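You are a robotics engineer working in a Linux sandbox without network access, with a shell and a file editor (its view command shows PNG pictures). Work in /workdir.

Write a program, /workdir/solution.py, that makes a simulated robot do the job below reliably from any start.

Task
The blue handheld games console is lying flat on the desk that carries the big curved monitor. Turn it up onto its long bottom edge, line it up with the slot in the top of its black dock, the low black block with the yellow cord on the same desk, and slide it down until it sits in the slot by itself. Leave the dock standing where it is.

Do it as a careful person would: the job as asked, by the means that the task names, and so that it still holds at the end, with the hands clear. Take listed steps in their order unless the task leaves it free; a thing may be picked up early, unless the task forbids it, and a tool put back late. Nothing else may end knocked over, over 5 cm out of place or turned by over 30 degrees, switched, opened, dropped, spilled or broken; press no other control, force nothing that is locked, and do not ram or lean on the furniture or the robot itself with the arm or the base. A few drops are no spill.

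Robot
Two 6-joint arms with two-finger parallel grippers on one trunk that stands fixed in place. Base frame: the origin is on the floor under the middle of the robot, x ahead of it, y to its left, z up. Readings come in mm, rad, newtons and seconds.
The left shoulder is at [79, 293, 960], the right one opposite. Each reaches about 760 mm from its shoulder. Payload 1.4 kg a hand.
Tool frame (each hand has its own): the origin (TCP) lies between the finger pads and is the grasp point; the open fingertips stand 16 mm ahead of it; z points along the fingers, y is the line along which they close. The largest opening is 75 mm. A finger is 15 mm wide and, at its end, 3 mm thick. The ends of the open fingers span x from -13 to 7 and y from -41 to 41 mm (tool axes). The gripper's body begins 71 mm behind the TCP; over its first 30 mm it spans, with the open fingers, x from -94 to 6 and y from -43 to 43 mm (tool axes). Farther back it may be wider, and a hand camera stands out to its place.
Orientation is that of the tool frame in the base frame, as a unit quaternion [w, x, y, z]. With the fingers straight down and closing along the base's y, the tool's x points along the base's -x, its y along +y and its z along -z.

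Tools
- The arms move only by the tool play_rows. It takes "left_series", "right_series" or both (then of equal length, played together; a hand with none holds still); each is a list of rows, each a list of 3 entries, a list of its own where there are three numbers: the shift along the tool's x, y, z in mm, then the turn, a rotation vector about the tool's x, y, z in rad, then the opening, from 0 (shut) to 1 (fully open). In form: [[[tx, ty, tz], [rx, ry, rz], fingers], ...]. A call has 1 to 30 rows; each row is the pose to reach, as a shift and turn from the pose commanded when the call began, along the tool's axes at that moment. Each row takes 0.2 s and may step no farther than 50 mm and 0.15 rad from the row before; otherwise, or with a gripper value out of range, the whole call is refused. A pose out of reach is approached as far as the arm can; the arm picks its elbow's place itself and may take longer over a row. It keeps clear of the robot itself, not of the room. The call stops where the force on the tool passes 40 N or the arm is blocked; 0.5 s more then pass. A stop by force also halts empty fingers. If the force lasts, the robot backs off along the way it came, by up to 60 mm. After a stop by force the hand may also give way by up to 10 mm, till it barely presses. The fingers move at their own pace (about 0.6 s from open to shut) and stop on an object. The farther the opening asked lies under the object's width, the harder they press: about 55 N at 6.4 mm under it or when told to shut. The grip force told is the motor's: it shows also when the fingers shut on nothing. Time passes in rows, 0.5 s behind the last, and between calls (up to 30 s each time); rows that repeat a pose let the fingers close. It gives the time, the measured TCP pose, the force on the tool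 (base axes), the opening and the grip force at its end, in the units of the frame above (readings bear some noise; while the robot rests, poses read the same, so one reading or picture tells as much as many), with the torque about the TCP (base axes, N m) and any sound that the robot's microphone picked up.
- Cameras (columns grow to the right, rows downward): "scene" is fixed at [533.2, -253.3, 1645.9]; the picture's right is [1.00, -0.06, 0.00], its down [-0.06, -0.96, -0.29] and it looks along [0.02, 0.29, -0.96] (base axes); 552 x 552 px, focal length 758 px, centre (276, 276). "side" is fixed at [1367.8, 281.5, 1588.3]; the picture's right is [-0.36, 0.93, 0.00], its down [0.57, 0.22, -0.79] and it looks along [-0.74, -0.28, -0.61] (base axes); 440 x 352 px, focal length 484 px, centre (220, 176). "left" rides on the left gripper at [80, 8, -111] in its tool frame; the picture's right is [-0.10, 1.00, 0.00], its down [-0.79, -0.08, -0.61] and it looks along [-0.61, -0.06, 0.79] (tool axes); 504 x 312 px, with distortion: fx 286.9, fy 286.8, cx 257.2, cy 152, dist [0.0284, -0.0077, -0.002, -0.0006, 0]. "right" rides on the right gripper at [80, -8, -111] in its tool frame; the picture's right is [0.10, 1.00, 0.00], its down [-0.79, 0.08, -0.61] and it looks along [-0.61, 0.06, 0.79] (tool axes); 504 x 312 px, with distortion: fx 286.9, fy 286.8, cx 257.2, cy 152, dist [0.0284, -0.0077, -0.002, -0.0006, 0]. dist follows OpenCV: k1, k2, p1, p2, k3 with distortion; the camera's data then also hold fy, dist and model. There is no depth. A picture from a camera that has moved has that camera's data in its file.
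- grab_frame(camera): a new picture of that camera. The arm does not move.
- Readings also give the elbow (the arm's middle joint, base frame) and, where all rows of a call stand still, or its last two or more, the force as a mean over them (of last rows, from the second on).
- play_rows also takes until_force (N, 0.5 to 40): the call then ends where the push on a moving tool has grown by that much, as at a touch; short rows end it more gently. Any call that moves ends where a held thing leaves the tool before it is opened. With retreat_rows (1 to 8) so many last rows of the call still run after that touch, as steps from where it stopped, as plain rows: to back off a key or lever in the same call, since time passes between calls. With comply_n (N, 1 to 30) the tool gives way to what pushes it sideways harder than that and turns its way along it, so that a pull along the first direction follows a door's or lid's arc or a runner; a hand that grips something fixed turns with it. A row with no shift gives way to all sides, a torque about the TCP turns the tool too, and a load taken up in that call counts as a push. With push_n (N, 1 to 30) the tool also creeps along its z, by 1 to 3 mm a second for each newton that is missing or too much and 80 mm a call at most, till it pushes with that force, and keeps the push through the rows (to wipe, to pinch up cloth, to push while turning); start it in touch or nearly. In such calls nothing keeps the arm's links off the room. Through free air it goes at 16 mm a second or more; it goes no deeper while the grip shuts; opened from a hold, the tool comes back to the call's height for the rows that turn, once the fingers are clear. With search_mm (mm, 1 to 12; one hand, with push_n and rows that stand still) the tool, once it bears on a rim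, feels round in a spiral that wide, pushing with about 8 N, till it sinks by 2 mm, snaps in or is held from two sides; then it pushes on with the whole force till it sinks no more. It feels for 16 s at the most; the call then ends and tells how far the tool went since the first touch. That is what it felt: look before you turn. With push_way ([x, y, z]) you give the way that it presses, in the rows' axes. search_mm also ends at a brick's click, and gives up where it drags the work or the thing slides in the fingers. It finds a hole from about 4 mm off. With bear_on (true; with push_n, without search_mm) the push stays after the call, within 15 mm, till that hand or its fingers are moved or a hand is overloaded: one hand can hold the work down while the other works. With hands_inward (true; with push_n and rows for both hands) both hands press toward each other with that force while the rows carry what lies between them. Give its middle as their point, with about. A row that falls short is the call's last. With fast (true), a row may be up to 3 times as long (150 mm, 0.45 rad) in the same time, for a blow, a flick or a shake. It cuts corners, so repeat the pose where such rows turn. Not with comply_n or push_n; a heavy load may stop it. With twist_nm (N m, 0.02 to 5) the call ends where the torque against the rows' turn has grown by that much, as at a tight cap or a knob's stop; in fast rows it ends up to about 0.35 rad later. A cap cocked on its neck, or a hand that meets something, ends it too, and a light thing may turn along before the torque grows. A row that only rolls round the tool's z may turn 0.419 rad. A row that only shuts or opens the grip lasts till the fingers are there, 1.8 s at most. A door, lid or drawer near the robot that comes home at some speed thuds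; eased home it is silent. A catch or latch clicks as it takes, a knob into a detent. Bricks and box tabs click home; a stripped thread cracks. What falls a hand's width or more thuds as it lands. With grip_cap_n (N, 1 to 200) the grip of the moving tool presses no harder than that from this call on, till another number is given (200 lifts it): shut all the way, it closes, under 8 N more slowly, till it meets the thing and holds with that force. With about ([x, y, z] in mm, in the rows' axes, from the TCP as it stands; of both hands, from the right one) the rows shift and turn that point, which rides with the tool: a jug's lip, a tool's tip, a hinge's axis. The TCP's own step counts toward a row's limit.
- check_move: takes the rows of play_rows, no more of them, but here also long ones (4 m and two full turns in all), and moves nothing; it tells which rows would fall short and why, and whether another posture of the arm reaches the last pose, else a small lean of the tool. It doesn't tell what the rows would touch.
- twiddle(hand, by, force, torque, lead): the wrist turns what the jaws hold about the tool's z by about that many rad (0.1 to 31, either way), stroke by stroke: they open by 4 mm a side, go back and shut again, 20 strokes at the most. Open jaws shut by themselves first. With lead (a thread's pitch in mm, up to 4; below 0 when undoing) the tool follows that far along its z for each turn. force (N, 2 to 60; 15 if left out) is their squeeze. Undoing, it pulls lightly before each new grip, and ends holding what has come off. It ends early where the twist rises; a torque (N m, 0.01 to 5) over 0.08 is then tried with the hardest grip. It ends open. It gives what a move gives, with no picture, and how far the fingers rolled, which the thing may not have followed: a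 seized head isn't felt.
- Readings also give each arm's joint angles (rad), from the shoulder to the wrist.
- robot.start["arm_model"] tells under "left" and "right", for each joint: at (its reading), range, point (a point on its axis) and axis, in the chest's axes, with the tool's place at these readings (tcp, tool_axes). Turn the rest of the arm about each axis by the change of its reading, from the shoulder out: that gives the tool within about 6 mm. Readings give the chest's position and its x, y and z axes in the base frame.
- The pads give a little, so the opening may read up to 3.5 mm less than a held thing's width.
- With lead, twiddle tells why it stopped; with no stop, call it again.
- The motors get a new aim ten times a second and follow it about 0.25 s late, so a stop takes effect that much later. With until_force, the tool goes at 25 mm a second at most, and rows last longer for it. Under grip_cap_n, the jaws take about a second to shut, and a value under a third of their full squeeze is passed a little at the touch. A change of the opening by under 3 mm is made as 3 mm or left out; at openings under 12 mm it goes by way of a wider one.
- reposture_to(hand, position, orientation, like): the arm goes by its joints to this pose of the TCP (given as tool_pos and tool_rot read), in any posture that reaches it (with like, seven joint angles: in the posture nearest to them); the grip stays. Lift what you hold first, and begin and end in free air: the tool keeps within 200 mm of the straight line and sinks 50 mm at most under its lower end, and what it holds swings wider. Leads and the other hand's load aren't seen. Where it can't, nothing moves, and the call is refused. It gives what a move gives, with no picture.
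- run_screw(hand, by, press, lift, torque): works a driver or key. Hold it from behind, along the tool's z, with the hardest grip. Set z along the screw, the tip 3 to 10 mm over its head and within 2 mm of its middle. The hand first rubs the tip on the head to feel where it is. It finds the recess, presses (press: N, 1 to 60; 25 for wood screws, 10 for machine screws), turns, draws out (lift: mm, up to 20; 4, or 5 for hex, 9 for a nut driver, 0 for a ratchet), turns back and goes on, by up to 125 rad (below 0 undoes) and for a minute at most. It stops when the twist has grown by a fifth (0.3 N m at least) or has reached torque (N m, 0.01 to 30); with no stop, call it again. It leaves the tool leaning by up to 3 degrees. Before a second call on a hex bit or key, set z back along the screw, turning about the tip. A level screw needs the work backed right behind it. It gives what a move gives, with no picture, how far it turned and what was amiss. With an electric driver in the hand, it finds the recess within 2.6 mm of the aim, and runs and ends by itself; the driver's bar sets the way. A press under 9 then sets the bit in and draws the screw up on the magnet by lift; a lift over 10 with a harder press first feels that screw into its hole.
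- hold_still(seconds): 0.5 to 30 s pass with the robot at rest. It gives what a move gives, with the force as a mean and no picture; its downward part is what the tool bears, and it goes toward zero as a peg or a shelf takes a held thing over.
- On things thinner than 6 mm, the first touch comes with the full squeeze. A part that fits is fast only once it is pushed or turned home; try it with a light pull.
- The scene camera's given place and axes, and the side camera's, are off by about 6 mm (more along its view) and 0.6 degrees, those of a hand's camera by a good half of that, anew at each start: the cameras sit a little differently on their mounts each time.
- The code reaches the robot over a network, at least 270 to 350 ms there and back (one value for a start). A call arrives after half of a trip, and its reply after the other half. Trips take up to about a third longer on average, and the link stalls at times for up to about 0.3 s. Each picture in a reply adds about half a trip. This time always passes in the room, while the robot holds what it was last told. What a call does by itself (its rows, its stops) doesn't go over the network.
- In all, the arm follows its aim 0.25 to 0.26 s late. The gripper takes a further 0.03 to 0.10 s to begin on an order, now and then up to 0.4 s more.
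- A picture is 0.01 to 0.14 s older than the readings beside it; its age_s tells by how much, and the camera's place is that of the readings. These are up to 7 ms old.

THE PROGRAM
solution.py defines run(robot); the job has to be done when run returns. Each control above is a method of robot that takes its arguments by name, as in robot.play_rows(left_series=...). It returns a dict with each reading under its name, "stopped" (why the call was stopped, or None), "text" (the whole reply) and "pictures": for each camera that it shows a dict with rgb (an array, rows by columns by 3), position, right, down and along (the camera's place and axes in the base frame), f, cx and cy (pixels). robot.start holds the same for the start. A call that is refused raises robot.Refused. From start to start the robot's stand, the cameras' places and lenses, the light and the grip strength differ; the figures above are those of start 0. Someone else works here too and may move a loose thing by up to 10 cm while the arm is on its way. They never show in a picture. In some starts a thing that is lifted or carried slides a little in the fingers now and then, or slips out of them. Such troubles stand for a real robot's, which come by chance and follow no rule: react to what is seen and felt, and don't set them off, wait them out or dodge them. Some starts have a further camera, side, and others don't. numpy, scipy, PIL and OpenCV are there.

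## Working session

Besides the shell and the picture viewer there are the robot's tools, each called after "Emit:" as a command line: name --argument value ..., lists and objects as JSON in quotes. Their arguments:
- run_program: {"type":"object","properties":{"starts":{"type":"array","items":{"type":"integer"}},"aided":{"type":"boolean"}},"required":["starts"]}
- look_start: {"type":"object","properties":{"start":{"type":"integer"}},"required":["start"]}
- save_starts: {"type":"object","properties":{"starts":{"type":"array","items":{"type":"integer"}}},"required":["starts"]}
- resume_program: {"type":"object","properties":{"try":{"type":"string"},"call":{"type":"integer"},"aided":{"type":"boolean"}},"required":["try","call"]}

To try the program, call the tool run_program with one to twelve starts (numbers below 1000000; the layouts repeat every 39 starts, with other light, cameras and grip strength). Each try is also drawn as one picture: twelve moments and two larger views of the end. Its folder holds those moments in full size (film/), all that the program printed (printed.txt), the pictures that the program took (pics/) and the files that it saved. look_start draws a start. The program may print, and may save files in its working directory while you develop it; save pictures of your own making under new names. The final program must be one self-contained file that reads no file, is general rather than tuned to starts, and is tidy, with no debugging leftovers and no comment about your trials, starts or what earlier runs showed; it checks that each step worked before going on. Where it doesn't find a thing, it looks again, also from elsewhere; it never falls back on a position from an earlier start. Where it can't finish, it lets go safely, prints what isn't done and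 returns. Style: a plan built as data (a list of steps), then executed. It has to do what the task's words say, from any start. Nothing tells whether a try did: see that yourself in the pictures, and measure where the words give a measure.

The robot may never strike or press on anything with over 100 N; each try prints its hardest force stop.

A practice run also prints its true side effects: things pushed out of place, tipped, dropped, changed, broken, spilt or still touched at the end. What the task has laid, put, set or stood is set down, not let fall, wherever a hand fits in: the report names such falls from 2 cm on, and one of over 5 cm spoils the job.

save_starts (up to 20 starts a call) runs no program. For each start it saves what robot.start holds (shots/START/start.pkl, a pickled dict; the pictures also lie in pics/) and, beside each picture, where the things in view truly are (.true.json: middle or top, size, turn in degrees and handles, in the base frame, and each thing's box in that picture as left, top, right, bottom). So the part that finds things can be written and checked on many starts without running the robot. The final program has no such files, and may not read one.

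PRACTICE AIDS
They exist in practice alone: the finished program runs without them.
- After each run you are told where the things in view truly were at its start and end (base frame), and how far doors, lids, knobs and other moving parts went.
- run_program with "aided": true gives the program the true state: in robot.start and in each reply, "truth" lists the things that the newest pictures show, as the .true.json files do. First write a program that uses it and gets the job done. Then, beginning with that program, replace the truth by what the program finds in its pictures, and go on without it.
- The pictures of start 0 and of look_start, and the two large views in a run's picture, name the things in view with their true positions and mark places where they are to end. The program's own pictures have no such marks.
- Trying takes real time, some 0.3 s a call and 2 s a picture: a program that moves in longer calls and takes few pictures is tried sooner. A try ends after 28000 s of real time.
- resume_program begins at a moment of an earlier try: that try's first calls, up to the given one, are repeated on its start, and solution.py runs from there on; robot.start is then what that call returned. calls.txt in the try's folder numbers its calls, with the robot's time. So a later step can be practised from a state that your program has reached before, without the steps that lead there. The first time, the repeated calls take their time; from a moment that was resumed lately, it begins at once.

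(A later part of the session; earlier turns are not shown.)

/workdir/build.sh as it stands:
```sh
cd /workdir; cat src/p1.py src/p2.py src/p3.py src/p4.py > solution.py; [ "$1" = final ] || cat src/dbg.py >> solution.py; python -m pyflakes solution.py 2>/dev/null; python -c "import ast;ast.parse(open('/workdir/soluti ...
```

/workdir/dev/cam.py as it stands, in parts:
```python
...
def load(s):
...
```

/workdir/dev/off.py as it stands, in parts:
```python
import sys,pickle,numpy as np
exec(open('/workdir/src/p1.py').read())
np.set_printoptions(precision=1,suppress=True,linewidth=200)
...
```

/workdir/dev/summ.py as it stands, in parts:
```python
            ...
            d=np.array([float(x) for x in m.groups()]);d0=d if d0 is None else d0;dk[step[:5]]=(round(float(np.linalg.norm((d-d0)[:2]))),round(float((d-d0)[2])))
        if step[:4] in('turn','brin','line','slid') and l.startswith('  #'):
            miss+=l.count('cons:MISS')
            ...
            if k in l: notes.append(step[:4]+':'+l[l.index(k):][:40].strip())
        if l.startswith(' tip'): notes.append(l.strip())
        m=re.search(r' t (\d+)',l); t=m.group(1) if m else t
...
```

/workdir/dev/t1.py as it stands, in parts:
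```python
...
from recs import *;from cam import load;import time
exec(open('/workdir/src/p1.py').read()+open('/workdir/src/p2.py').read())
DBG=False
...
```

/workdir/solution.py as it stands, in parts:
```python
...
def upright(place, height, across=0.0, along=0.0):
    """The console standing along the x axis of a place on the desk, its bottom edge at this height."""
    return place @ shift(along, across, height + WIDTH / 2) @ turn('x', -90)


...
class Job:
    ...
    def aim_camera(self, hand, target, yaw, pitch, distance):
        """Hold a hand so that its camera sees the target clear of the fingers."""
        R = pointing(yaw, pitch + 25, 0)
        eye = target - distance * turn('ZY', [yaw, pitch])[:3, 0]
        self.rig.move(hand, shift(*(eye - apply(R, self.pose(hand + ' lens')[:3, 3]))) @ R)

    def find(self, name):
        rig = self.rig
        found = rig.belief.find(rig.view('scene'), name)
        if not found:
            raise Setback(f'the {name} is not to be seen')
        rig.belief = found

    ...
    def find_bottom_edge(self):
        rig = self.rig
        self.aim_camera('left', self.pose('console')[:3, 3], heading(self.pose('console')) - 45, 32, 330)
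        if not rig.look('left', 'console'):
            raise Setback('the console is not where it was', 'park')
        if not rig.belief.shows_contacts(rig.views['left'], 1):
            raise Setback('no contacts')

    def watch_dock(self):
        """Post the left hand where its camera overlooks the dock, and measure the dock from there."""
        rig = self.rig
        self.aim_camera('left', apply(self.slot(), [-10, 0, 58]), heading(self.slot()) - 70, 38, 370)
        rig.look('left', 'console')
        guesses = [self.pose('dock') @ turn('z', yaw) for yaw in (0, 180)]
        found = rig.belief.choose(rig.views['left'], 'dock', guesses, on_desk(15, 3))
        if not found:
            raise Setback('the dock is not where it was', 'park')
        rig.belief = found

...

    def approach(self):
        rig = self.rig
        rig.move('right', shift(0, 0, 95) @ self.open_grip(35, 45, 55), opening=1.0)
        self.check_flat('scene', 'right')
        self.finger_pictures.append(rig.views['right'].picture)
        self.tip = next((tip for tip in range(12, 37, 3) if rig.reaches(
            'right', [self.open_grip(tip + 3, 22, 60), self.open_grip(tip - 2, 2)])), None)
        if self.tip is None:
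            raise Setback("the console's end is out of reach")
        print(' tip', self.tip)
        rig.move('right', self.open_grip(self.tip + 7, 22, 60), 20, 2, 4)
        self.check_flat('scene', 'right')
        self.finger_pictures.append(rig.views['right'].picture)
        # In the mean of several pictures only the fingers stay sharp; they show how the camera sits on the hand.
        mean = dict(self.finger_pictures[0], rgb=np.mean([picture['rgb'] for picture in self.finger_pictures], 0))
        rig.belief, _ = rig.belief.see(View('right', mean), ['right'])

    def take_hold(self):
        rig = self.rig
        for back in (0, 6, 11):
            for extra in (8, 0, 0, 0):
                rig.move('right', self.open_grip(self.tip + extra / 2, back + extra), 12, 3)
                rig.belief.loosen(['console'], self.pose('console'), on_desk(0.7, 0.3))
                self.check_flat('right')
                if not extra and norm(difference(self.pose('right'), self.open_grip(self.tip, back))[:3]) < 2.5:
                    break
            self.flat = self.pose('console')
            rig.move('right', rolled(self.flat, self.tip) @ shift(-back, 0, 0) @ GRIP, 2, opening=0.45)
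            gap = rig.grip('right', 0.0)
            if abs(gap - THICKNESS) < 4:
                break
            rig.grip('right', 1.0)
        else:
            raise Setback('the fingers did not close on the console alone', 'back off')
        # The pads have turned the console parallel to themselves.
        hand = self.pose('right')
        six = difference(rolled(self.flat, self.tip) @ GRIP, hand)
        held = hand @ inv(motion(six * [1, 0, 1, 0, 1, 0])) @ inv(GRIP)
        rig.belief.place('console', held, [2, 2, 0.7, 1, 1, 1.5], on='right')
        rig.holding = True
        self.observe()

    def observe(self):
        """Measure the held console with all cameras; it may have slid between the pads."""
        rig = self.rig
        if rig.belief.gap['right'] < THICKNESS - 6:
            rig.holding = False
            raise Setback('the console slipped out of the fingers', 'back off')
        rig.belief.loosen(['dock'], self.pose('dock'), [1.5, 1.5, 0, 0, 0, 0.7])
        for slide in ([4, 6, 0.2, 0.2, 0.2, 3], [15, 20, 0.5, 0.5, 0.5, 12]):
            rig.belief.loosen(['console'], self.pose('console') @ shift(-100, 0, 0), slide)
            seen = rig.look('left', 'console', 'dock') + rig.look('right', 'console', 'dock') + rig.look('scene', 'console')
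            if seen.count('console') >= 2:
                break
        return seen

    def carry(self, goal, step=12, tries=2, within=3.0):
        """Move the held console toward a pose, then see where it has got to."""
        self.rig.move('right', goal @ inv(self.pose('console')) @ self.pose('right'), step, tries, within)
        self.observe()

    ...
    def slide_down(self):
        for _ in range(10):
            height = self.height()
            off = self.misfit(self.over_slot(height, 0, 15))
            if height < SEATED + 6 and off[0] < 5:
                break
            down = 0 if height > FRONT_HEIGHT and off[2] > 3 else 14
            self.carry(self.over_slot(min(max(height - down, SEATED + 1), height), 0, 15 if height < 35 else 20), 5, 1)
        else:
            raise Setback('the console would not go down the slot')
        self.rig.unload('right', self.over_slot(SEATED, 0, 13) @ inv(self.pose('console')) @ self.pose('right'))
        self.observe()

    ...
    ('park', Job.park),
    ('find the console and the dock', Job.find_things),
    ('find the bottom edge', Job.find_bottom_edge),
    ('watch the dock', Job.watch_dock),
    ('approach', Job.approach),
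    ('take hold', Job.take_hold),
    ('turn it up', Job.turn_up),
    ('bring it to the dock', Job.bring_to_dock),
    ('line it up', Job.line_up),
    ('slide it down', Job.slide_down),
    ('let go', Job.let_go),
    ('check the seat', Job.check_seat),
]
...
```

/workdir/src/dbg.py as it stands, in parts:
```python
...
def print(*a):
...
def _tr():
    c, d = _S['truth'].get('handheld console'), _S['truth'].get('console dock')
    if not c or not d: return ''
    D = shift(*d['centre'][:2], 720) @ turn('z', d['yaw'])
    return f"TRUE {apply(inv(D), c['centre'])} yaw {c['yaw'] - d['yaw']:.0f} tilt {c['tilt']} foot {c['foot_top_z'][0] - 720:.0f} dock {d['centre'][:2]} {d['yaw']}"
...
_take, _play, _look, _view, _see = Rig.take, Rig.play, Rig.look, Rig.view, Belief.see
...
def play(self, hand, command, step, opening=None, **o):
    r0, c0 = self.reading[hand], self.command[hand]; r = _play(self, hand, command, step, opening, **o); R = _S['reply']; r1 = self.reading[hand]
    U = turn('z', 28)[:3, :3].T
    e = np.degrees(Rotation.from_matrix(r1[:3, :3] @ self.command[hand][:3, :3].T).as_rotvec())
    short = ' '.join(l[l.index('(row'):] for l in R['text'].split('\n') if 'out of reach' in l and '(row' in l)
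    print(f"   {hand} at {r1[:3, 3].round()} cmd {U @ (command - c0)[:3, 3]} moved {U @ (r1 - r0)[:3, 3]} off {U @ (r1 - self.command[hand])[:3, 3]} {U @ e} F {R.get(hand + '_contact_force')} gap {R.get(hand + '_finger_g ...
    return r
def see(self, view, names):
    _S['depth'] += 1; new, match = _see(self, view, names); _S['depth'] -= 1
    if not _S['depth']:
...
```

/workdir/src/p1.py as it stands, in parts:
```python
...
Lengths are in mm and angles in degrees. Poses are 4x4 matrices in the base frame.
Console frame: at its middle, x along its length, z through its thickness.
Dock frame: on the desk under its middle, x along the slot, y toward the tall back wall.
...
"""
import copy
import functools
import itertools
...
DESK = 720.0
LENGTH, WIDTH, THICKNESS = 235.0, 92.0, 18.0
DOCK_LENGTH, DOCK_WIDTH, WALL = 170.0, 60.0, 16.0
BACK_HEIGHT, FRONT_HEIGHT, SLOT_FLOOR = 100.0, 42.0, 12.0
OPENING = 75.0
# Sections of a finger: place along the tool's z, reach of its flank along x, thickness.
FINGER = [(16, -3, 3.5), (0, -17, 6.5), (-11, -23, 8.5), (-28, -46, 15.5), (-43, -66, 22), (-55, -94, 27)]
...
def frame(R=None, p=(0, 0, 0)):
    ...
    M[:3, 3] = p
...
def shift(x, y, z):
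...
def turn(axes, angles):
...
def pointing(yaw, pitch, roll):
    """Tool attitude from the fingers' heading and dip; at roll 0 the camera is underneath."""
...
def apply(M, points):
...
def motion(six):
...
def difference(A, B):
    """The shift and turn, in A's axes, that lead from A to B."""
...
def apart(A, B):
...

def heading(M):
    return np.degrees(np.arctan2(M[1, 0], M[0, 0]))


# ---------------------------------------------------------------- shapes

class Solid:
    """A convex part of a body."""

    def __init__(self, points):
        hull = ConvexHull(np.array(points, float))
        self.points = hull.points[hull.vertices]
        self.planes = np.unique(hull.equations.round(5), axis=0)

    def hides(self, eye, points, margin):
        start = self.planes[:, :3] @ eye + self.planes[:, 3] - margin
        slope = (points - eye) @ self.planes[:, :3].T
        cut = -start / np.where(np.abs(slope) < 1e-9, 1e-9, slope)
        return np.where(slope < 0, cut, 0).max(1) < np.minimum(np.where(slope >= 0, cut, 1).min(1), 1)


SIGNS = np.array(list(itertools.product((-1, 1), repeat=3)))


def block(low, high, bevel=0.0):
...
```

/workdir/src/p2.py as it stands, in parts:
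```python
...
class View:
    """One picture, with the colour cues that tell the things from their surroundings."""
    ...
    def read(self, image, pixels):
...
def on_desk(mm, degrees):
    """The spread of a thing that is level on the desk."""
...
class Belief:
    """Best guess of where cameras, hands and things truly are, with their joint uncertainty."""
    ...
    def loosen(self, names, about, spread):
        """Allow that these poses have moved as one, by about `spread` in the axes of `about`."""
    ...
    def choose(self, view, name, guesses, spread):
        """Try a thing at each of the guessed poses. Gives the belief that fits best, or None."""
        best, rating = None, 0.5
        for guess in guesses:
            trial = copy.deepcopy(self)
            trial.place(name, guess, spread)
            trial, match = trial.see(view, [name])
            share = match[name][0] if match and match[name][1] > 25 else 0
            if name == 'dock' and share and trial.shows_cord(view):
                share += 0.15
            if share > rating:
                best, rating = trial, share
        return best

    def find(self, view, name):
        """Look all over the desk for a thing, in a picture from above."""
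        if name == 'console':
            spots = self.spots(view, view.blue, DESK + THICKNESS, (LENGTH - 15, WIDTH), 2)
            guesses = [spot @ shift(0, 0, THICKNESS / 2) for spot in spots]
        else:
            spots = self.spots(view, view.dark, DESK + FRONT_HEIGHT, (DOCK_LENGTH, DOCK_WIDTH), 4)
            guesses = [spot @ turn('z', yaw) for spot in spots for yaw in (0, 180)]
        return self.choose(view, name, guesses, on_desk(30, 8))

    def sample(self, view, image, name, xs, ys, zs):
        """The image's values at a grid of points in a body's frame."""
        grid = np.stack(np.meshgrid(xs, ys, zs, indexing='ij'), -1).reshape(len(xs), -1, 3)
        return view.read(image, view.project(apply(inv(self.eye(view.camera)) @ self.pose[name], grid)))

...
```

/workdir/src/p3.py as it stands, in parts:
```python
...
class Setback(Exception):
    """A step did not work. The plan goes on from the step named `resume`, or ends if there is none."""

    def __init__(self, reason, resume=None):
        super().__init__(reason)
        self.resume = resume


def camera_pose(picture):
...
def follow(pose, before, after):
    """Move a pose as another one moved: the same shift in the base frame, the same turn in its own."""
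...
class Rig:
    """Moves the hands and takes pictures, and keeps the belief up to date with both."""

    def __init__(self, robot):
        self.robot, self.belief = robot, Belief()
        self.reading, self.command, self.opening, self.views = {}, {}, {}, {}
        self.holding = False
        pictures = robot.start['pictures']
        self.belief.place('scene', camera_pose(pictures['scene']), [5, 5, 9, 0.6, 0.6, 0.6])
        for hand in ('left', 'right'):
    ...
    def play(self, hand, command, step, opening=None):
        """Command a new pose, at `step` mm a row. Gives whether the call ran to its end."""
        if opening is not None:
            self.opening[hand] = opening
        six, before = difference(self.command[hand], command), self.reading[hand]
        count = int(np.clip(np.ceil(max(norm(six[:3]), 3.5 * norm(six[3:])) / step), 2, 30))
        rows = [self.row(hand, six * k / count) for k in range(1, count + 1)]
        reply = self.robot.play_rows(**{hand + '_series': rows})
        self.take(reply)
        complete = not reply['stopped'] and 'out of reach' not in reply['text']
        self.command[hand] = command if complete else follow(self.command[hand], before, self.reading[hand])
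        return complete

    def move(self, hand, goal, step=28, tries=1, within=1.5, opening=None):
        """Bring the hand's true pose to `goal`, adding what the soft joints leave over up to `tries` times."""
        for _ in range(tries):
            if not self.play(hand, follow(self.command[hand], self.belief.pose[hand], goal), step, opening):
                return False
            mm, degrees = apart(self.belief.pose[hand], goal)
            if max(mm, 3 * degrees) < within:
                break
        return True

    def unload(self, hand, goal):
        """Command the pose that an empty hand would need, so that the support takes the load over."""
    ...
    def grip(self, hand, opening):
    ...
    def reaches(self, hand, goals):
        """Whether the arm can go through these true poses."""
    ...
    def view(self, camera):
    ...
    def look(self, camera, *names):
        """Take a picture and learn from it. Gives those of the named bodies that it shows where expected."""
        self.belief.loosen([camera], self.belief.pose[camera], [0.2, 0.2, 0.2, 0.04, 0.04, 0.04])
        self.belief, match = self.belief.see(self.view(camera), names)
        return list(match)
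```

View /workdir/dev/a.jpg

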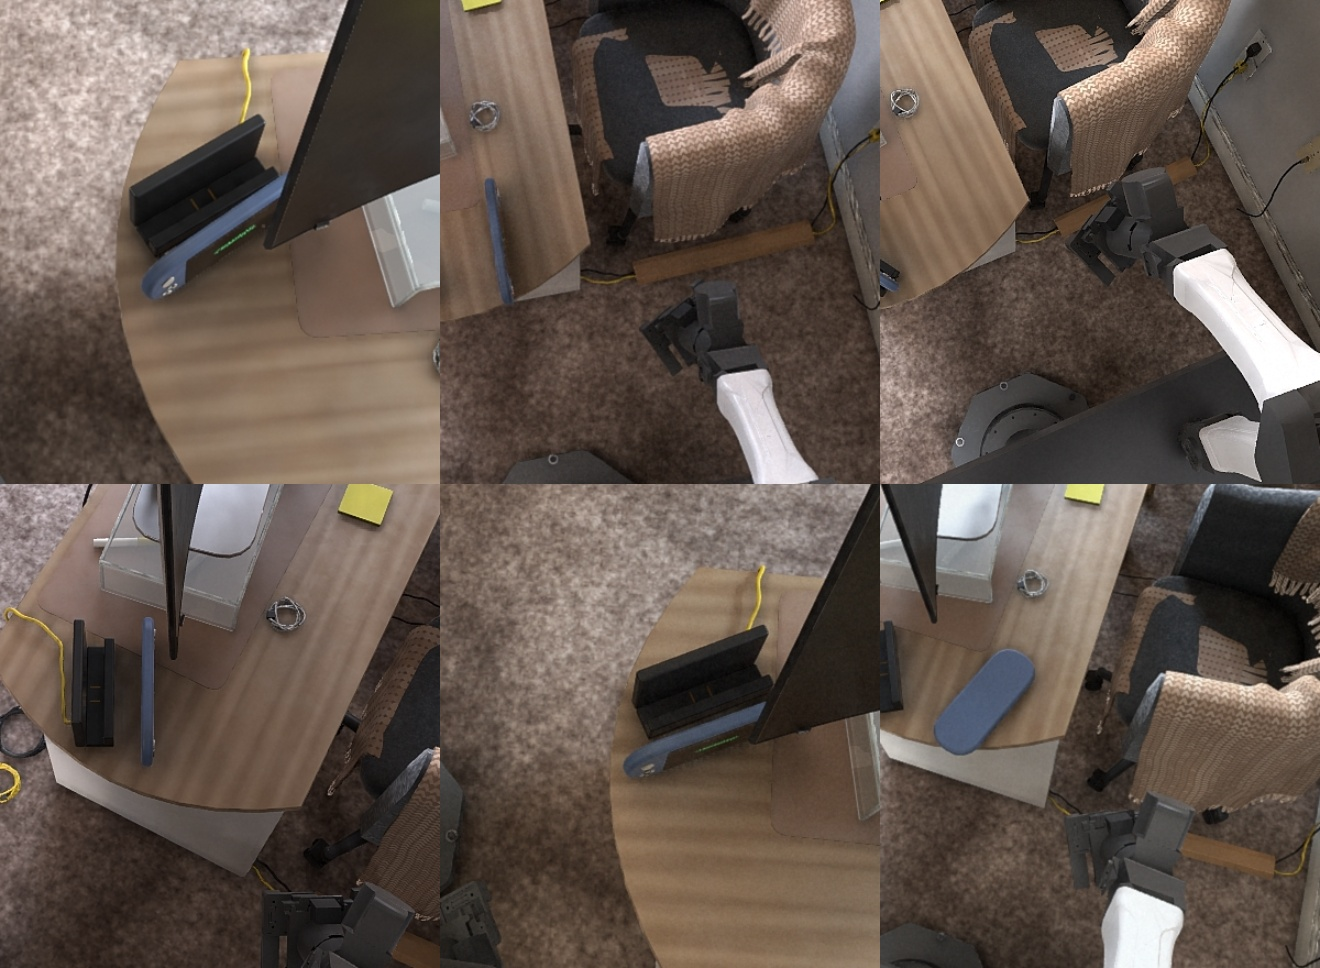

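```bash
cd /workdir && cp -r src old/src_014 && python - <<'EOF'
s=open('src/p1.py').read()
s=s.replace("OPENING = 75.0\n","").replace("import copy\n","import collections\nimport copy\n")
s=s.replace('''def heading(M):
    return np.degrees(np.arctan2(M[1, 0], M[0, 0]))
''','''def heading(M):
    return np.degrees(np.arctan2(M[1, 0], M[0, 0]))


def outward(M):
    """A level frame, turned by half a turn if need be, so that its x points away from the robot."""
    return M if M[:2, 0] @ M[:2, 3] > 0 else M @ turn('z', 180)


def footing(M):
    """The level frame on the desk under a pose."""
    return shift(*M[:2, 3], DESK) @ turn('z', heading(M))


def upright(place, height, across=0.0, along=0.0):
    """The console standing along the x axis of a place on the desk, its bottom edge at this height."""
    return place @ shift(along, across, height + WIDTH / 2) @ turn('x', -90)


def rolled(flat, angle):
    """The pose of a flat console once it is tipped up about its bottom edge."""
    hinge = shift(0, WIDTH / 2, -THICKNESS / 2)
    return flat @ hinge @ turn('x', -angle) @ inv(hinge)
''')
s=s.replace("Console frame: at its middle, x along its length, z through its thickness.","Console frame: at its middle, x along its length, y toward its bottom edge.")
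open('src/p1.py','w').write(s)

s=open('src/p2.py').read()
a=s.index("    def find(self, view, name):");b=s.index("    def sample(")
s=s[:a]+'''    def find(self, view, name):
        """Look all over the desk for a thing, in a picture from above. The console may lie or stand."""
        if name == 'console':
            lying = self.spots(view, view.blue, DESK + THICKNESS, (LENGTH - 15, WIDTH), 2)
            standing = self.spots(view, view.blue, DESK + WIDTH, (LENGTH - 50, THICKNESS), 2)
            guesses = [outward(spot) @ shift(0, 0, THICKNESS / 2) for spot in lying]
            guesses += [upright(outward(spot), height) for spot in standing for height in (0, SLOT_FLOOR)]
        else:
            spots = self.spots(view, view.dark, DESK + FRONT_HEIGHT, (DOCK_LENGTH, DOCK_WIDTH), 4)
            guesses = [spot @ turn('z', yaw) for spot in spots for yaw in (0, 180)]
        return self.choose(view, name, guesses, on_desk(30, 8))

'''+s[b:]
s=s.replace("""            trial.place(name, guess, spread)
""","""            trial.place(name, guess, np.zeros(6))
            trial.loosen([name], footing(guess), spread)
""")
open('src/p2.py','w').write(s)

s=open('src/p3.py').read()
s=s.replace('''    """A step did not work. The plan goes on from the step named `resume`, or ends if there is none."""

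    def __init__(self, reason, resume=None):
''','''    """A step did not work. The plan is to be taken up again at the step named `resume`."""

    def __init__(self, reason, resume='park the hands'):
''')
s=s.replace('''        self.command[hand] = command if complete else follow(self.command[hand], before, self.reading[hand])
        return complete
''','''        self.command[hand] = command if complete else follow(self.command[hand], before, self.reading[hand])
        if reply['stopped'] and 'left the tool' not in reply['stopped']:
            raise Setback(reply['stopped'])
        return complete
''')
s=s.replace('''            if not self.play(hand, follow(self.command[hand], self.belief.pose[hand], goal), step, opening):
                return False
            mm, degrees = apart(self.belief.pose[hand], goal)
            if max(mm, 3 * degrees) < within:
                break
        return True
''','''            complete = self.play(hand, follow(self.command[hand], self.belief.pose[hand], goal), step, opening)
            mm, degrees = apart(self.belief.pose[hand], goal)
            if not complete or max(mm, 3 * degrees) < within:
                break
''')
s=s.replace('''Gives those of the named bodies that it shows where expected."""''','''Gives, for each named body, the share of its outline that fits."""''')
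s=s.replace("        return list(match)\n","        return [match[name][0] if name in match else 0 for name in names]\n")
open('src/p3.py','w').write(s)
EOF
cat > src/p4.py <<'EOF'
# ---------------------------------------------------------------- the job

PARKED = {'left': shift(330, 330, 920) @ pointing(0, 80, 0), 'right': shift(400, -300, 860) @ pointing(30, 60, 0)}
LOOKOUT = {'left': shift(400, 170, 980) @ pointing(-15, 88, 0), 'right': shift(400, -130, 980) @ pointing(15, 88, 0)}
# The right hand on the console's near end: fingers on its faces, slanting toward its bottom edge.
GRIP = shift(-110, -12, 0) @ pointing(45, 0, 90)
# Heights of the bottom edge over the desk, and the place across the slot from which it is lifted over the low wall.
CARRY, HOVER, BESIDE = 25.0, FRONT_HEIGHT + 14, -85.0
FLAT, STANDING, IN_SLOT, SEATED = 'flat', 'standing', 'in the slot', 'seated'


class Job:
    """The steps of the plan, and what they need to know of the console and the dock."""

    def __init__(self, robot):
        self.rig = Rig(robot)
        self.finger_pictures = [robot.start['pictures']['right']]
        # The console is too wide for the fingers; lying flat, it is taken where its end overhangs the desk.
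        first = self.rig.belief.find(View('scene', robot.start['pictures']['scene']), 'console')
        self.overhang = first and first.pose['console']
        self.taken, self.tip = None, 0

    # ---- where things are

    def pose(self, name):
        return self.rig.belief.pose[name]

    def slot(self):
        return outward(self.pose('dock'))

    def seating(self):
        """The middle of the console's bottom edge: along the slot, across it and over the desk."""
        return apply(inv(self.slot()) @ self.pose('console'), [0, WIDTH / 2, 0])

    def state(self):
        console = self.pose('console')
        if abs(console[2, 2]) > 0.5:
            return FLAT
        along, across, height = self.seating()
        if abs(along) > DOCK_LENGTH / 2 or abs(across) > 10 or height > FRONT_HEIGHT:
            return STANDING
        home = -12 < along < 25 and height < SLOT_FLOOR + 6 and abs(console[2, 0]) < 0.07
        return SEATED if home and not self.rig.holding else IN_SLOT

    def misfit(self, goal):
        """How far the console's two ends are from a goal, along each of its axes."""
        corners = np.array([[x, y, 0] for x in (-85, 85) for y in (-20, WIDTH / 2)])
        return np.abs(apply(inv(goal) @ self.pose('console'), corners) - corners).max(0)

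    def hand_for(self, goal):
        """The pose of the right hand that puts the held console at a goal."""
        return goal @ inv(self.pose('console')) @ self.pose('right')

    def over_slot(self, height, across=0.0, clear=16.0):
        """The held console along the slot, drawn back as far as keeps the fingers clear of the dock's end."""
        tips = [(flank, 0, z) for z, flank, _ in FINGER[:3]]
        lead = apply(inv(self.pose('console')) @ self.pose('right'), tips)[:, 0].max()
        return upright(self.slot(), height, across, min(-DOCK_LENGTH / 2 - clear - lead, -2))

    def open_grip(self, tip, back=0.0, aside=0.0):
        """The open hand round the resting console's end, tipped by an angle, or drawn back from there."""
        console = self.pose('console')
        place = apply(console, GRIP[:3, 3] + [-back, 3 - aside, 0]) + [0, 0, 4]
        return frame((rolled(console, tip) @ GRIP)[:3, :3], place)

    # ---- looking

    def aim_camera(self, hand, target, yaw, pitch, distance):
        """Hold a hand so that its camera sees the target clear of the fingers."""
        R = pointing(yaw, pitch + 25, 0)
        eye = target - distance * turn('ZY', [yaw, pitch])[:3, 0]
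        self.rig.move(hand, shift(*(eye - apply(R, self.pose(hand + ' lens')[:3, 3]))) @ R, opening=0.0)

    def find(self, name):
        """Find a thing afresh, with the scene camera or else from either hand."""
        rig = self.rig
        for camera in ('scene', 'left', 'right'):
            if camera in LOOKOUT:
                rig.move(camera, LOOKOUT[camera], opening=1.0)
            found = rig.belief.find(rig.view(camera), name)
            rig.belief = found or rig.belief
            if camera in LOOKOUT:
                rig.move(camera, PARKED[camera])
            if found:
                return
        raise Setback(f'the {name} is not to be seen')

    def measure_dock(self):
        """Measure the dock anew from the left hand's post; it may have been moved."""
        guesses = [self.pose('dock') @ turn('z', yaw) for yaw in (0, 180)]
        found = self.rig.belief.choose(self.rig.view('left'), 'dock', guesses, on_desk(25, 5))
        if not found:
            raise Setback('the dock is not where it was')
        self.rig.belief = found

    def confirm_console(self):
        """Make sure that the console rests where it did, and see how the right hand stands to it."""
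        rig, console = self.rig, self.pose('console')
        fresh = rig.belief.choose(rig.view('scene'), 'console', [console], on_desk(35, 8))
        if fresh and apart(fresh.pose['console'], console)[0] > 12:
            raise Setback('the console has been moved')
        rig.belief, _ = rig.belief.see(rig.views['scene'], ['console'])
        if not any(rig.look('right', 'console')):
            raise Setback('the console is not where it was')

    def observe(self):
        """Measure console and dock with all cameras; the console may have slid between the pads."""
        rig, before = self.rig, self.rig.belief
        if rig.holding and before.gap['right'] < THICKNESS - 6:
            rig.holding, rig.command['right'] = False, rig.reading['right']
            raise Setback('the console slipped out of the fingers')
        slack = 0.2 if rig.holding else 2.0
        for doubt, needed in ((1, 0.7), (4, 0.5)):
            rig.belief = copy.deepcopy(before)
            rig.belief.loosen(['dock'], self.pose('dock'), doubt * np.array([1.5, 1.5, 0, 0, 0, 0.7]))
            rig.belief.loosen(['console'], self.pose('console') @ shift(-100, 0, 0),
                              doubt * np.array([4, 6, slack, slack, slack / 2, 3]))
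            console, dock = zip(*(rig.look(hand, 'console', 'dock') for hand in ('left', 'right')))
            console = sorted([*console, *rig.look('scene', 'console')])
            if console[-1] > needed and console[-2] and any(dock):
                return
        rig.belief = before
        raise Setback(f"the {'console' if any(dock) else 'dock'} is not where it should be")

    # ---- moving the console

    def drag(self, goal):
        """Press two fingertips on the flat console, and slide it some way toward a pose on the desk."""
        rig, start = self.rig, footing(self.pose('console'))
        way = goal[:3, 3] - self.pose('console')[:3, 3]
        way = np.r_[way[:2], 0] * min(1, 90 / (norm(way) + 1))
        twist = np.clip(heading(inv(start) @ goal), -30, 30)
        touch = shift(*start[:2, 3], DESK + THICKNESS) @ pointing(15 - twist / 2, 45, 0) @ shift(0, 0, -16)
        rig.move('right', shift(-40, 0, 45) @ touch, opening=0.75)
        self.confirm_console()
        rig.move('right', shift(0, 0, 12) @ touch, 12, 2, 4)
        rig.move('right', shift(0, 0, -28) @ touch, 5)
        rig.move('right', shift(*way) @ start @ turn('z', twist) @ inv(start) @ self.pose('right'), 5, 2, 4)
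        rig.unload('right', shift(0, 0, 15) @ self.pose('right'))
        rig.move('right', shift(-60, 0, 40) @ self.pose('right'))
        rig.move('right', PARKED['right'])

    def carry(self, goal, step=12, tries=3):
        """Move the held console toward a pose, then see where it has got to."""
        self.rig.move('right', self.hand_for(goal), step, tries)
        self.observe()

    def steer(self, goal, allowed, rounds=4, step=12):
        """Carry the upright console until its misfit to a goal, worked out afresh each time, is allowed."""
        while (self.misfit(goal()) > allowed).any():
            if not rounds:
                raise Setback('the console would not go where it was steered')
            rounds -= 1
            self.carry(goal(), step)
            hold = inv(self.pose('console')) @ self.pose('right')
            if ((hold - GRIP)[:2, 3] < -13).any() or apart(hold, GRIP)[1] > 14:
                raise Setback('the console has slid in the fingers', 'take hold')

    # ---- steps

    def set_down(self):
        """Rest the held console on the desk or in the slot, and loosen the grip."""
        rig = self.rig
        if not rig.holding:
            return
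        if self.state() == STANDING and BESIDE + 15 < self.seating()[1] < -BESIDE:
            rig.move('right', self.hand_for(self.over_slot(self.seating()[2], BESIDE)), 12, 3)
        goal = {FLAT: self.taken, IN_SLOT: self.over_slot(SLOT_FLOOR),
                STANDING: upright(footing(self.pose('console')), 0)}[self.state()]
        rig.move('right', self.hand_for(shift(0, 0, 3) @ goal), 5, 3, 3)
        rig.unload('right', self.hand_for(goal))
        rig.holding = False
        rig.move('right', self.open_grip(self.tip) if self.state() == FLAT else self.pose('right'), 1, opening=0.6)
        rig.belief.place('console', goal, [4, 2, 4, 2, 1.5, 1], on='scene')

    def park(self):
        rig = self.rig
        if 'console' in rig.belief.pose and self.pose('right')[2, 3] < PARKED['right'][2, 3] - 10:
            rig.grip('right', max(rig.opening['right'], 0.6))
            rig.move('right', self.pose('right') @ shift(0, 0, -80), 12)
        rig.move('left', PARKED['left'], opening=0.0)
        rig.move('right', PARKED['right'], opening=1.0)

    def find_things(self):
        self.rig.belief.pose.pop('dock', None)
        self.find('console')
        self.find('dock')
        if self.overhang is None:
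            self.overhang = self.pose('console')

    def slide_to_edge(self):
        """Bring a flat console that has been displaced back to where its end overhangs the desk."""
        for _ in range(12):
            console = self.pose('console')
            along, across, _ = apply(inv(self.overhang) @ console, GRIP[:3, 3]) - GRIP[:3, 3]
            if along + 0.5 * abs(across) < 8 and abs(across) < 25 and apart(self.overhang, console)[1] < 10:
                return
            self.drag(self.overhang)
            self.find('console')
            if self.pose('console')[:3, 0] @ console[:3, 0] < 0:
                self.turn_frame()
        raise Setback("the console would not slide to the desk's edge")

    def turn_frame(self):
        self.rig.belief.place('console', self.pose('console') @ turn('z', 180), on_desk(2, 1), on='scene')

    def find_bottom_edge(self):
        """Look at the long edges for the charging contacts."""
        rig = self.rig
        for hand, side in (('left', 1), ('right', -1)):
            self.aim_camera(hand, self.pose('console')[:3, 3], heading(self.pose('console')) - 45 * side, 32, 330)
            if not any(rig.look(hand, 'console')):
                raise Setback('the console is not where it was')
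            if rig.belief.shows_contacts(rig.views[hand], side):
                break
        else:
            raise Setback("the console's contacts are not to be seen")
        if side < 0:
            self.park()
            self.turn_frame()
            raise Setback('the console has to be turned round', "slide it to the desk's edge")

    def watch_dock(self):
        """Post the left hand where its camera overlooks the dock."""
        self.aim_camera('left', apply(self.slot(), [-10, 0, 58]), heading(self.slot()) - 70, 38, 370)
        self.rig.look('left', 'console')
        self.measure_dock()

    def approach(self):
        """The wrist cannot lie level so low, so a flat console is met with the hand tipped as little as will do."""
        rig, flat = self.rig, self.state() == FLAT
        rig.move('right', shift(0, 0, 95 if flat else 20) @ self.open_grip(35 if flat else 0, 45, 55), opening=1.0)
        self.confirm_console()
        self.finger_pictures.append(rig.views['right'].picture)
        self.tip = next((tip for tip in (range(12, 37, 3) if flat else [0]) if rig.reaches(
            'right', [self.open_grip(tip + 3, 22, 60), self.open_grip(tip - 2, 2)])), None)
        if self.tip is None:
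            raise Setback("the console's end is out of reach")
        rig.move('right', self.open_grip(self.tip + 7 * flat, 22, 60), 20, 2, 4)
        self.confirm_console()
        self.finger_pictures.append(rig.views['right'].picture)
        # In the mean of several pictures only the fingers stay sharp; they show how the camera sits on the hand.
        mean = dict(self.finger_pictures[0], rgb=np.mean([picture['rgb'] for picture in self.finger_pictures], 0))
        rig.belief, _ = rig.belief.see(View('right', mean), ['right'])

    def take_hold(self):
        rig, flat = self.rig, self.state() == FLAT
        tip = self.tip if flat else 0
        for back in (0, 6, 11):
            for extra in (8, 0, 0, 0):
                rig.move('right', self.open_grip(tip + flat * extra / 2, back + extra), 12, 3)
                rig.belief.loosen(['console'], footing(self.pose('console')), on_desk(0.7, 0.3))
                if not any(rig.look('right', 'console')):
                    raise Setback('the console is not where it was')
                if not extra and apart(self.pose('right'), self.open_grip(tip, back))[0] < 2.5:
                    break
            self.taken = rolled(self.pose('console'), tip)
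            rig.move('right', self.taken @ shift(-back, 0, 0) @ GRIP, 2, opening=0.45)
            if abs(rig.grip('right', 0.0) - THICKNESS) < 4:
                break
            rig.move('right', self.open_grip(tip, back), 1, opening=1.0)
        else:
            self.overhang = self.overhang @ shift(-12 * flat, 0, 0)
            raise Setback('the fingers did not close on the console alone')
        # The pads have turned the console parallel to themselves.
        six = difference(self.taken @ GRIP, self.pose('right'))
        held = self.pose('right') @ inv(GRIP @ motion(six * [1, 0, 1, 0, 1, 0]))
        rig.belief.place('console', held, [2, 2, 0.7, 1, 1, 1.5], on='right')
        rig.holding = True
        self.observe()

    def turn_up(self):
        flat = rolled(self.taken, -self.tip)
        self.carry(shift(0, 0, 20) @ rolled(flat, 40), tries=2)
        self.carry(shift(0, 0, CARRY) @ rolled(flat, 90))
        if self.state() == FLAT:
            raise Setback('the console did not come upright')

    def bring_to_dock(self):
        place = footing(self.pose('console'))
        self.steer(lambda: upright(place, CARRY), [15, 10, 12])
        self.measure_dock()
        self.steer(lambda: self.over_slot(CARRY + 5, BESIDE), [12, 12, 12])
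        self.steer(lambda: self.over_slot(HOVER + 6, 0.7 * BESIDE), [10, 9, 10])

    def line_up(self):
        self.steer(lambda: self.over_slot(HOVER + 4, -10, 22), [10, 10, 8])
        self.steer(lambda: self.over_slot(HOVER - 2, 0, 22), [6, 8, 2.5], 8, 8)

    def slide_down(self):
        for _ in range(12):
            height = self.seating()[2]
            along, _, across = self.misfit(self.over_slot(height, 0, 15))
            if height < SLOT_FLOOR + 6 and along < 5:
                break
            if height < FRONT_HEIGHT or across < 3:
                height = min(max(height - 14, SLOT_FLOOR + 1), height)
            self.carry(self.over_slot(height, 0, 15 if height < 35 else 20), 5, 1)
        else:
            raise Setback('the console would not go down the slot')
        self.rig.unload('right', self.hand_for(self.over_slot(SLOT_FLOOR, 0, 13)))
        self.observe()
        if self.state() != IN_SLOT or self.seating()[2] > SLOT_FLOOR + 6:
            raise Setback("the console does not rest on the slot's floor")

    def let_go(self):
        rig, slot = self.rig, self.slot()
        rig.holding = False
        for way, step, opening in (((-3, 0, 0), 2, 0.36), ((-45, 0, 0), 8, 0.36), ((-50, -50, 40), 20, 1.0)):
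            rig.move('right', slot @ shift(*way) @ inv(slot) @ self.pose('right'), step, opening=opening)

    def check_seat(self):
        self.observe()
        if self.state() != SEATED:
            raise Setback('the console does not sit in the middle of the slot')


# A step is taken if the console is in one of its states, or always if it names none.
Step = collections.namedtuple('Step', 'name action states')
SET_DOWN = Step('set it down', Job.set_down, ())
PLAN = [
    Step('park the hands', Job.park, ()),
    Step('find the console and the dock', Job.find_things, ()),
    Step("slide it to the desk's edge", Job.slide_to_edge, (FLAT,)),
    Step('find its bottom edge', Job.find_bottom_edge, (FLAT,)),
    Step('watch the dock', Job.watch_dock, ()),
    Step('approach', Job.approach, (FLAT, STANDING, IN_SLOT)),
    Step('take hold', Job.take_hold, (FLAT, STANDING, IN_SLOT)),
    Step('turn it up', Job.turn_up, (FLAT,)),
    Step('bring it to the dock', Job.bring_to_dock, (STANDING,)),
    Step('line it up with the slot', Job.line_up, (STANDING,)),
    Step('slide it down', Job.slide_down, (STANDING, IN_SLOT)),
    Step('let go', Job.let_go, (IN_SLOT,)),
    Step('check the seat', Job.check_seat, ()),
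]
ATTEMPTS = 8


def execute(job, steps):
    """Take the steps in their order. Gives the setback that ended them, if any."""
    for step in steps:
        try:
            if not step.states or job.state() in step.states:
                step.action(job)
        except (Setback, job.rig.robot.Refused) as trouble:
            print(f'Could not {step.name}: {trouble}.')
            return trouble if isinstance(trouble, Setback) else Setback(str(trouble))
    return None


def run(robot):
    job, steps = Job(robot), PLAN
    for _ in range(ATTEMPTS):
        setback = execute(job, steps)
        if not setback:
            print('Done: the console sits in its dock.')
            return
        steps = [SET_DOWN] + PLAN[[step.name for step in PLAN].index(setback.resume):]
    execute(job, [SET_DOWN])
    execute(job, PLAN[:1])
    print(f'Not done: the console is not seated in its dock ({setback}).')
EOF
python - <<'EOF'
s=open('/workdir/src/dbg.py').read()
s+='''def _named(step):
    def action(job):
        print('==', step.name); return step.action(job)
    return step._replace(action=action)
PLAN = [_named(step) for step in PLAN]; SET_DOWN = _named(SET_DOWN)
_contacts = Belief.shows_contacts
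def shows_contacts(self, view, side):
    along = np.arange(-60, 61); blue = self.sample(view, view.blue, 'console', along, [side * WIDTH / 2], [-1, 0, 1, 2]).mean(1)
    print(f" contacts {np.median(blue) - max(blue[np.abs(along - x) < 3].mean() for x in (-11, 11)):.1f}"); return _contacts(self, view, side)
Belief.shows_contacts = shows_contacts
'''
s=s.replace("""    r0, c0 = self.reading[hand], self.command[hand]; r = _play(self, hand, command, step, opening, **o); R = _S['reply']; r1 = self.reading[hand]
""","""    r0, c0 = self.reading[hand], self.command[hand]
    try: return _play(self, hand, command, step, opening, **o)
    finally: _played(self, hand, command, r0, c0)
def _played(self, hand, command, r0, c0):
    R = _S['reply']; r1 = self.reading[hand]
""").replace("""if R.get('sound') else ''}")
    return r
""","""if R.get('sound') else ''}")
""")
open('/workdir/src/dbg.py','w').write(s)
s=open('/workdir/dev/summ.py').read()
s=s.replace("if l.startswith(' tip')","if l.startswith(' contacts')").replace("if step[:4] in('turn','brin','line','slid') and l.startswith('  #'):","if step[:4] in('turn','brin','line','slid') and 'edge' not in step and l.startswith('  #') and 'EST' in l:")
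open('/workdir/dev/summ.py','w').write(s)
EOF
sh build.sh; cat > dev/t3.py <<'EOF'
import pickle,time,sys
exec(open('/workdir/src/p1.py').read()+open('/workdir/src/p2.py').read()+open('/workdir/src/p3.py').read())
np.set_printoptions(precision=1,suppress=True)
for s in (0,1,2,3,7,8,9):
    pic,tr=pickle.load(open(f'/workdir/runs/016_start{s}/after.pkl','rb'))
    b=Belief();b.place('scene',camera_pose(pic),[5,5,9,.6,.6,.6]);v=View('scene',pic);t=time.time()
    f=b.find(v,'console');c=tr['handheld console'];d=tr['console dock']
    print(s,'true',c['centre'],c['yaw'],c['tilt'],'found',f and (f.pose['console'][:3,3],round(heading(f.pose['console'])),f.pose['console'][2,2].round(1),f.see(v,['console'])[1]),round(time.time()-t,1))
    g=(f or b).find(v,'dock');print('   dock',d['centre'],d['yaw'],g and (g.pose['dock'][:3,3],round(heading(g.pose['dock']))))
EOF
python dev/t3.py
```

```text
0 true [650.0, 31.0, 766.0] 32.0 4 found None 1.3
   dock [628.0, 85.0, 770.0] 28.0 (array([ 716.3, -295.4,  720. ]), 1)
1 true [639.0, -10.0, 766.0] -1.0 0 found (array([622.9, -17.6, 766. ]), -1, np.float64(0.0), {'console': (np.float64(0.6712438931060447), np.float64(41.61712137257477))}) 1.3
   dock [628.0, 185.0, 770.0] 28.0 (array([616.5, 171.5, 720. ]), 28)
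2 true [586.0, 136.0, 778.0] 34.0 0 found (array([568.2, 134.4, 766. ]), 34, np.float64(0.0), {'console': (np.float64(0.923048855788825), np.float64(57.22902905890715))}) 1.2
   dock [581.0, 134.0, 770.0] 34.0 (array([368.2, 462.2, 720. ]), 10)
3 true [657.0, 58.0, 767.0] 27.0 1 found (array([660.6,  68.7, 766. ]), 27, np.float64(0.0), {'console': (np.float64(0.9357636722449134), np.float64(67.37498440163377))}) 1.2
   dock [628.0, 135.0, 770.0] 28.0 (array([634.4, 140.5, 720. ]), 28)
7 true [650.0, 82.0, 766.0] 33.0 3 found (array([636.9,  73.5, 766. ]), 33, np.float64(-0.0), {'console': (np.float64(0.5518787099128113), np.float64(45.80593292276334))}) 1.3
   dock [628.0, 135.0, 770.0] 28.0 (array([619.1, 125. , 720. ]), 28)
8 true [643.0, 18.0, 766.0] 26.0 0 found None 1.3
   dock [628.0, 85.0, 770.0] 28.0 (array([634.8,  87.6, 720. ]), 28)
9 true [629.0, -17.0, 729.0] -19.0 90 found (array([632.1, -13.9, 729. ]), -19, np.float64(1.0), {'console': (np.float64(0.9495558090024872), np.float64(66.4689066301741))}) 1.3
   dock [628.0, 185.0, 770.0] 28.0 (array([633.9, 187.2, 720. ]), 28)
```

```bash
cd /workdir; ls; ls src dev old; cat build.sh; wc -l src/*; cat src/p1.py
```

```text
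build.sh
dev
old
pics
runs
shots
solution.py
src
start0
dev:
a.jpg
b.jpg
base.py
c2.py
cal1.py
cam.py
col.py
dumps.py
e1.py
f1.py
f2.py
f3.py
fault_drop.py
geo.py
j1.py
j2.py
k2.py
k3.py
kin.py
m0.jpg
m1.jpg
m10.jpg
m2.jpg
m3.jpg
mont.py
off.py
recs.py
show.py
summ.py
t1.py
t2.py
t3.py
t4.py
v1.py
v2.py
v3.py
vis.py

old:
src_012
src_014

src:
dbg.py
p1.py
p2.py
p3.py
p4.py
cd /workdir; cat src/p1.py src/p2.py src/p3.py src/p4.py > solution.py; [ "$1" = final ] || cat src/dbg.py >> solution.py; python -m pyflakes solution.py 2>/dev/null; python -c "import ast;ast.parse(open('/workdir/solution.py').read())"
   64 src/dbg.py
  152 src/p1.py
  303 src/p2.py
  104 src/p3.py
  361 src/p4.py
  984 total
"""Turn the handheld console up onto its bottom edge and seat it in its dock.

Lengths are in mm and angles in degrees. Poses are 4x4 matrices in the base frame.
Console frame: at its middle, x along its length, y toward its bottom edge.
Dock frame: on the desk under its middle, x along the slot, y toward the tall back wall.

The arms are soft and their readings are off, so every move is steered by a running estimate
(Belief) that fits the outlines of console, dock and fingers to the cameras' pictures.
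"""
import collections
import copy
import functools
import itertools

import cv2
import numpy as np
from numpy.linalg import inv, norm
from scipy.spatial import ConvexHull
from scipy.spatial.transform import Rotation

DESK = 720.0
LENGTH, WIDTH, THICKNESS = 235.0, 92.0, 18.0
DOCK_LENGTH, DOCK_WIDTH, WALL = 170.0, 60.0, 16.0
BACK_HEIGHT, FRONT_HEIGHT, SLOT_FLOOR = 100.0, 42.0, 12.0
# Sections of a finger: place along the tool's z, reach of its flank along x, thickness.
FINGER = [(16, -3, 3.5), (0, -17, 6.5), (-11, -23, 8.5), (-28, -46, 15.5), (-43, -66, 22), (-55, -94, 27)]


# ---------------------------------------------------------------- geometry

def frame(R=None, p=(0, 0, 0)):
    M = np.eye(4)
    if R is not None:
        M[:3, :3] = R
    M[:3, 3] = p
    return M


def shift(x, y, z):
    return frame(None, (x, y, z))


def turn(axes, angles):
    return frame(Rotation.from_euler(axes, angles, degrees=True).as_matrix())


def pointing(yaw, pitch, roll):
    """Tool attitude from the fingers' heading and dip; at roll 0 the camera is underneath."""
    return turn('ZYX', [yaw, pitch, roll]) @ turn('y', 90)


def apply(M, points):
    return np.asarray(points, float) @ M[:3, :3].T + M[:3, 3]


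def motion(six):
    return frame(Rotation.from_rotvec(np.radians(six[3:])).as_matrix(), six[:3])


def difference(A, B):
    """The shift and turn, in A's axes, that lead from A to B."""
    D = inv(A) @ B
    return np.r_[D[:3, 3], np.degrees(Rotation.from_matrix(D[:3, :3]).as_rotvec())]


def apart(A, B):
    six = difference(A, B)
    return norm(six[:3]), norm(six[3:])


def adjoint(M):
    """Carries a small shift and turn from frame M into the frame that M is given in."""
    R = M[:3, :3]
    return np.block([[R, np.radians(np.cross(M[:3, 3], R.T).T)], [np.zeros((3, 3)), R]])


def heading(M):
    return np.degrees(np.arctan2(M[1, 0], M[0, 0]))


def outward(M):
    """A level frame, turned by half a turn if need be, so that its x points away from the robot."""
    return M if M[:2, 0] @ M[:2, 3] > 0 else M @ turn('z', 180)


def footing(M):
    """The level frame on the desk under a pose."""
    return shift(*M[:2, 3], DESK) @ turn('z', heading(M))


def upright(place, height, across=0.0, along=0.0):
    """The console standing along the x axis of a place on the desk, its bottom edge at this height."""
    return place @ shift(along, across, height + WIDTH / 2) @ turn('x', -90)


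def rolled(flat, angle):
    """The pose of a flat console once it is tipped up about its bottom edge."""
    hinge = shift(0, WIDTH / 2, -THICKNESS / 2)
    return flat @ hinge @ turn('x', -angle) @ inv(hinge)


# ---------------------------------------------------------------- shapes

class Solid:
    """A convex part of a body."""

    def __init__(self, points):
        hull = ConvexHull(np.array(points, float))
        self.points = hull.points[hull.vertices]
        self.planes = np.unique(hull.equations.round(5), axis=0)

    def hides(self, eye, points, margin):
        start = self.planes[:, :3] @ eye + self.planes[:, 3] - margin
        slope = (points - eye) @ self.planes[:, :3].T
        cut = -start / np.where(np.abs(slope) < 1e-9, 1e-9, slope)
        return np.where(slope < 0, cut, 0).max(1) < np.minimum(np.where(slope >= 0, cut, 1).min(1), 1)


SIGNS = np.array(list(itertools.product((-1, 1), repeat=3)))


def block(low, high, bevel=0.0):
    middle, half = (np.array(high) + low) / 2, (np.array(high) - low) / 2
    return Solid(np.vstack([middle + SIGNS * (half - bevel + bevel * axis) for axis in np.eye(3)]))


def console_shape(corner=40.0, rounding=6.0):
    points = []
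    for a, b in itertools.product(np.radians(np.linspace(0, 90, 4)), np.radians(np.linspace(0, 90, 9))):
        radius = corner - rounding * (1 - np.cos(a))
        points.append(SIGNS * [LENGTH / 2 - corner + radius * np.cos(b), WIDTH / 2 - corner + radius * np.sin(b),
                               THICKNESS / 2 - rounding * (1 - np.sin(a))])
    return [Solid(np.vstack(points))]


def dock_shape():
    x, y = DOCK_LENGTH / 2, DOCK_WIDTH / 2
    return [block((-x, y - WALL, 0), (x, y, BACK_HEIGHT), 2), block((-x, -y, 0), (x, WALL - y, FRONT_HEIGHT), 2),
            block((-x, 1 - y, 0), (x, y - 1, SLOT_FLOOR), 1)]


@functools.lru_cache(None)
def finger_shape(gap):
    def section(side, z, flank, thick):
        return [(x, side * (gap / 2 + y), z) for x in (6, flank) for y in (0, thick)]
    return [Solid(section(side, *a) + section(side, *b)) for side in (-1, 1) for a, b in zip(FINGER, FINGER[1:])]


SHAPES = {'console': console_shape(), 'dock': dock_shape()}
PALM = [block((-94, -68, -90), (8, 68, -53)), block((-85, -40, -260), (-3, 40, -90))]
```

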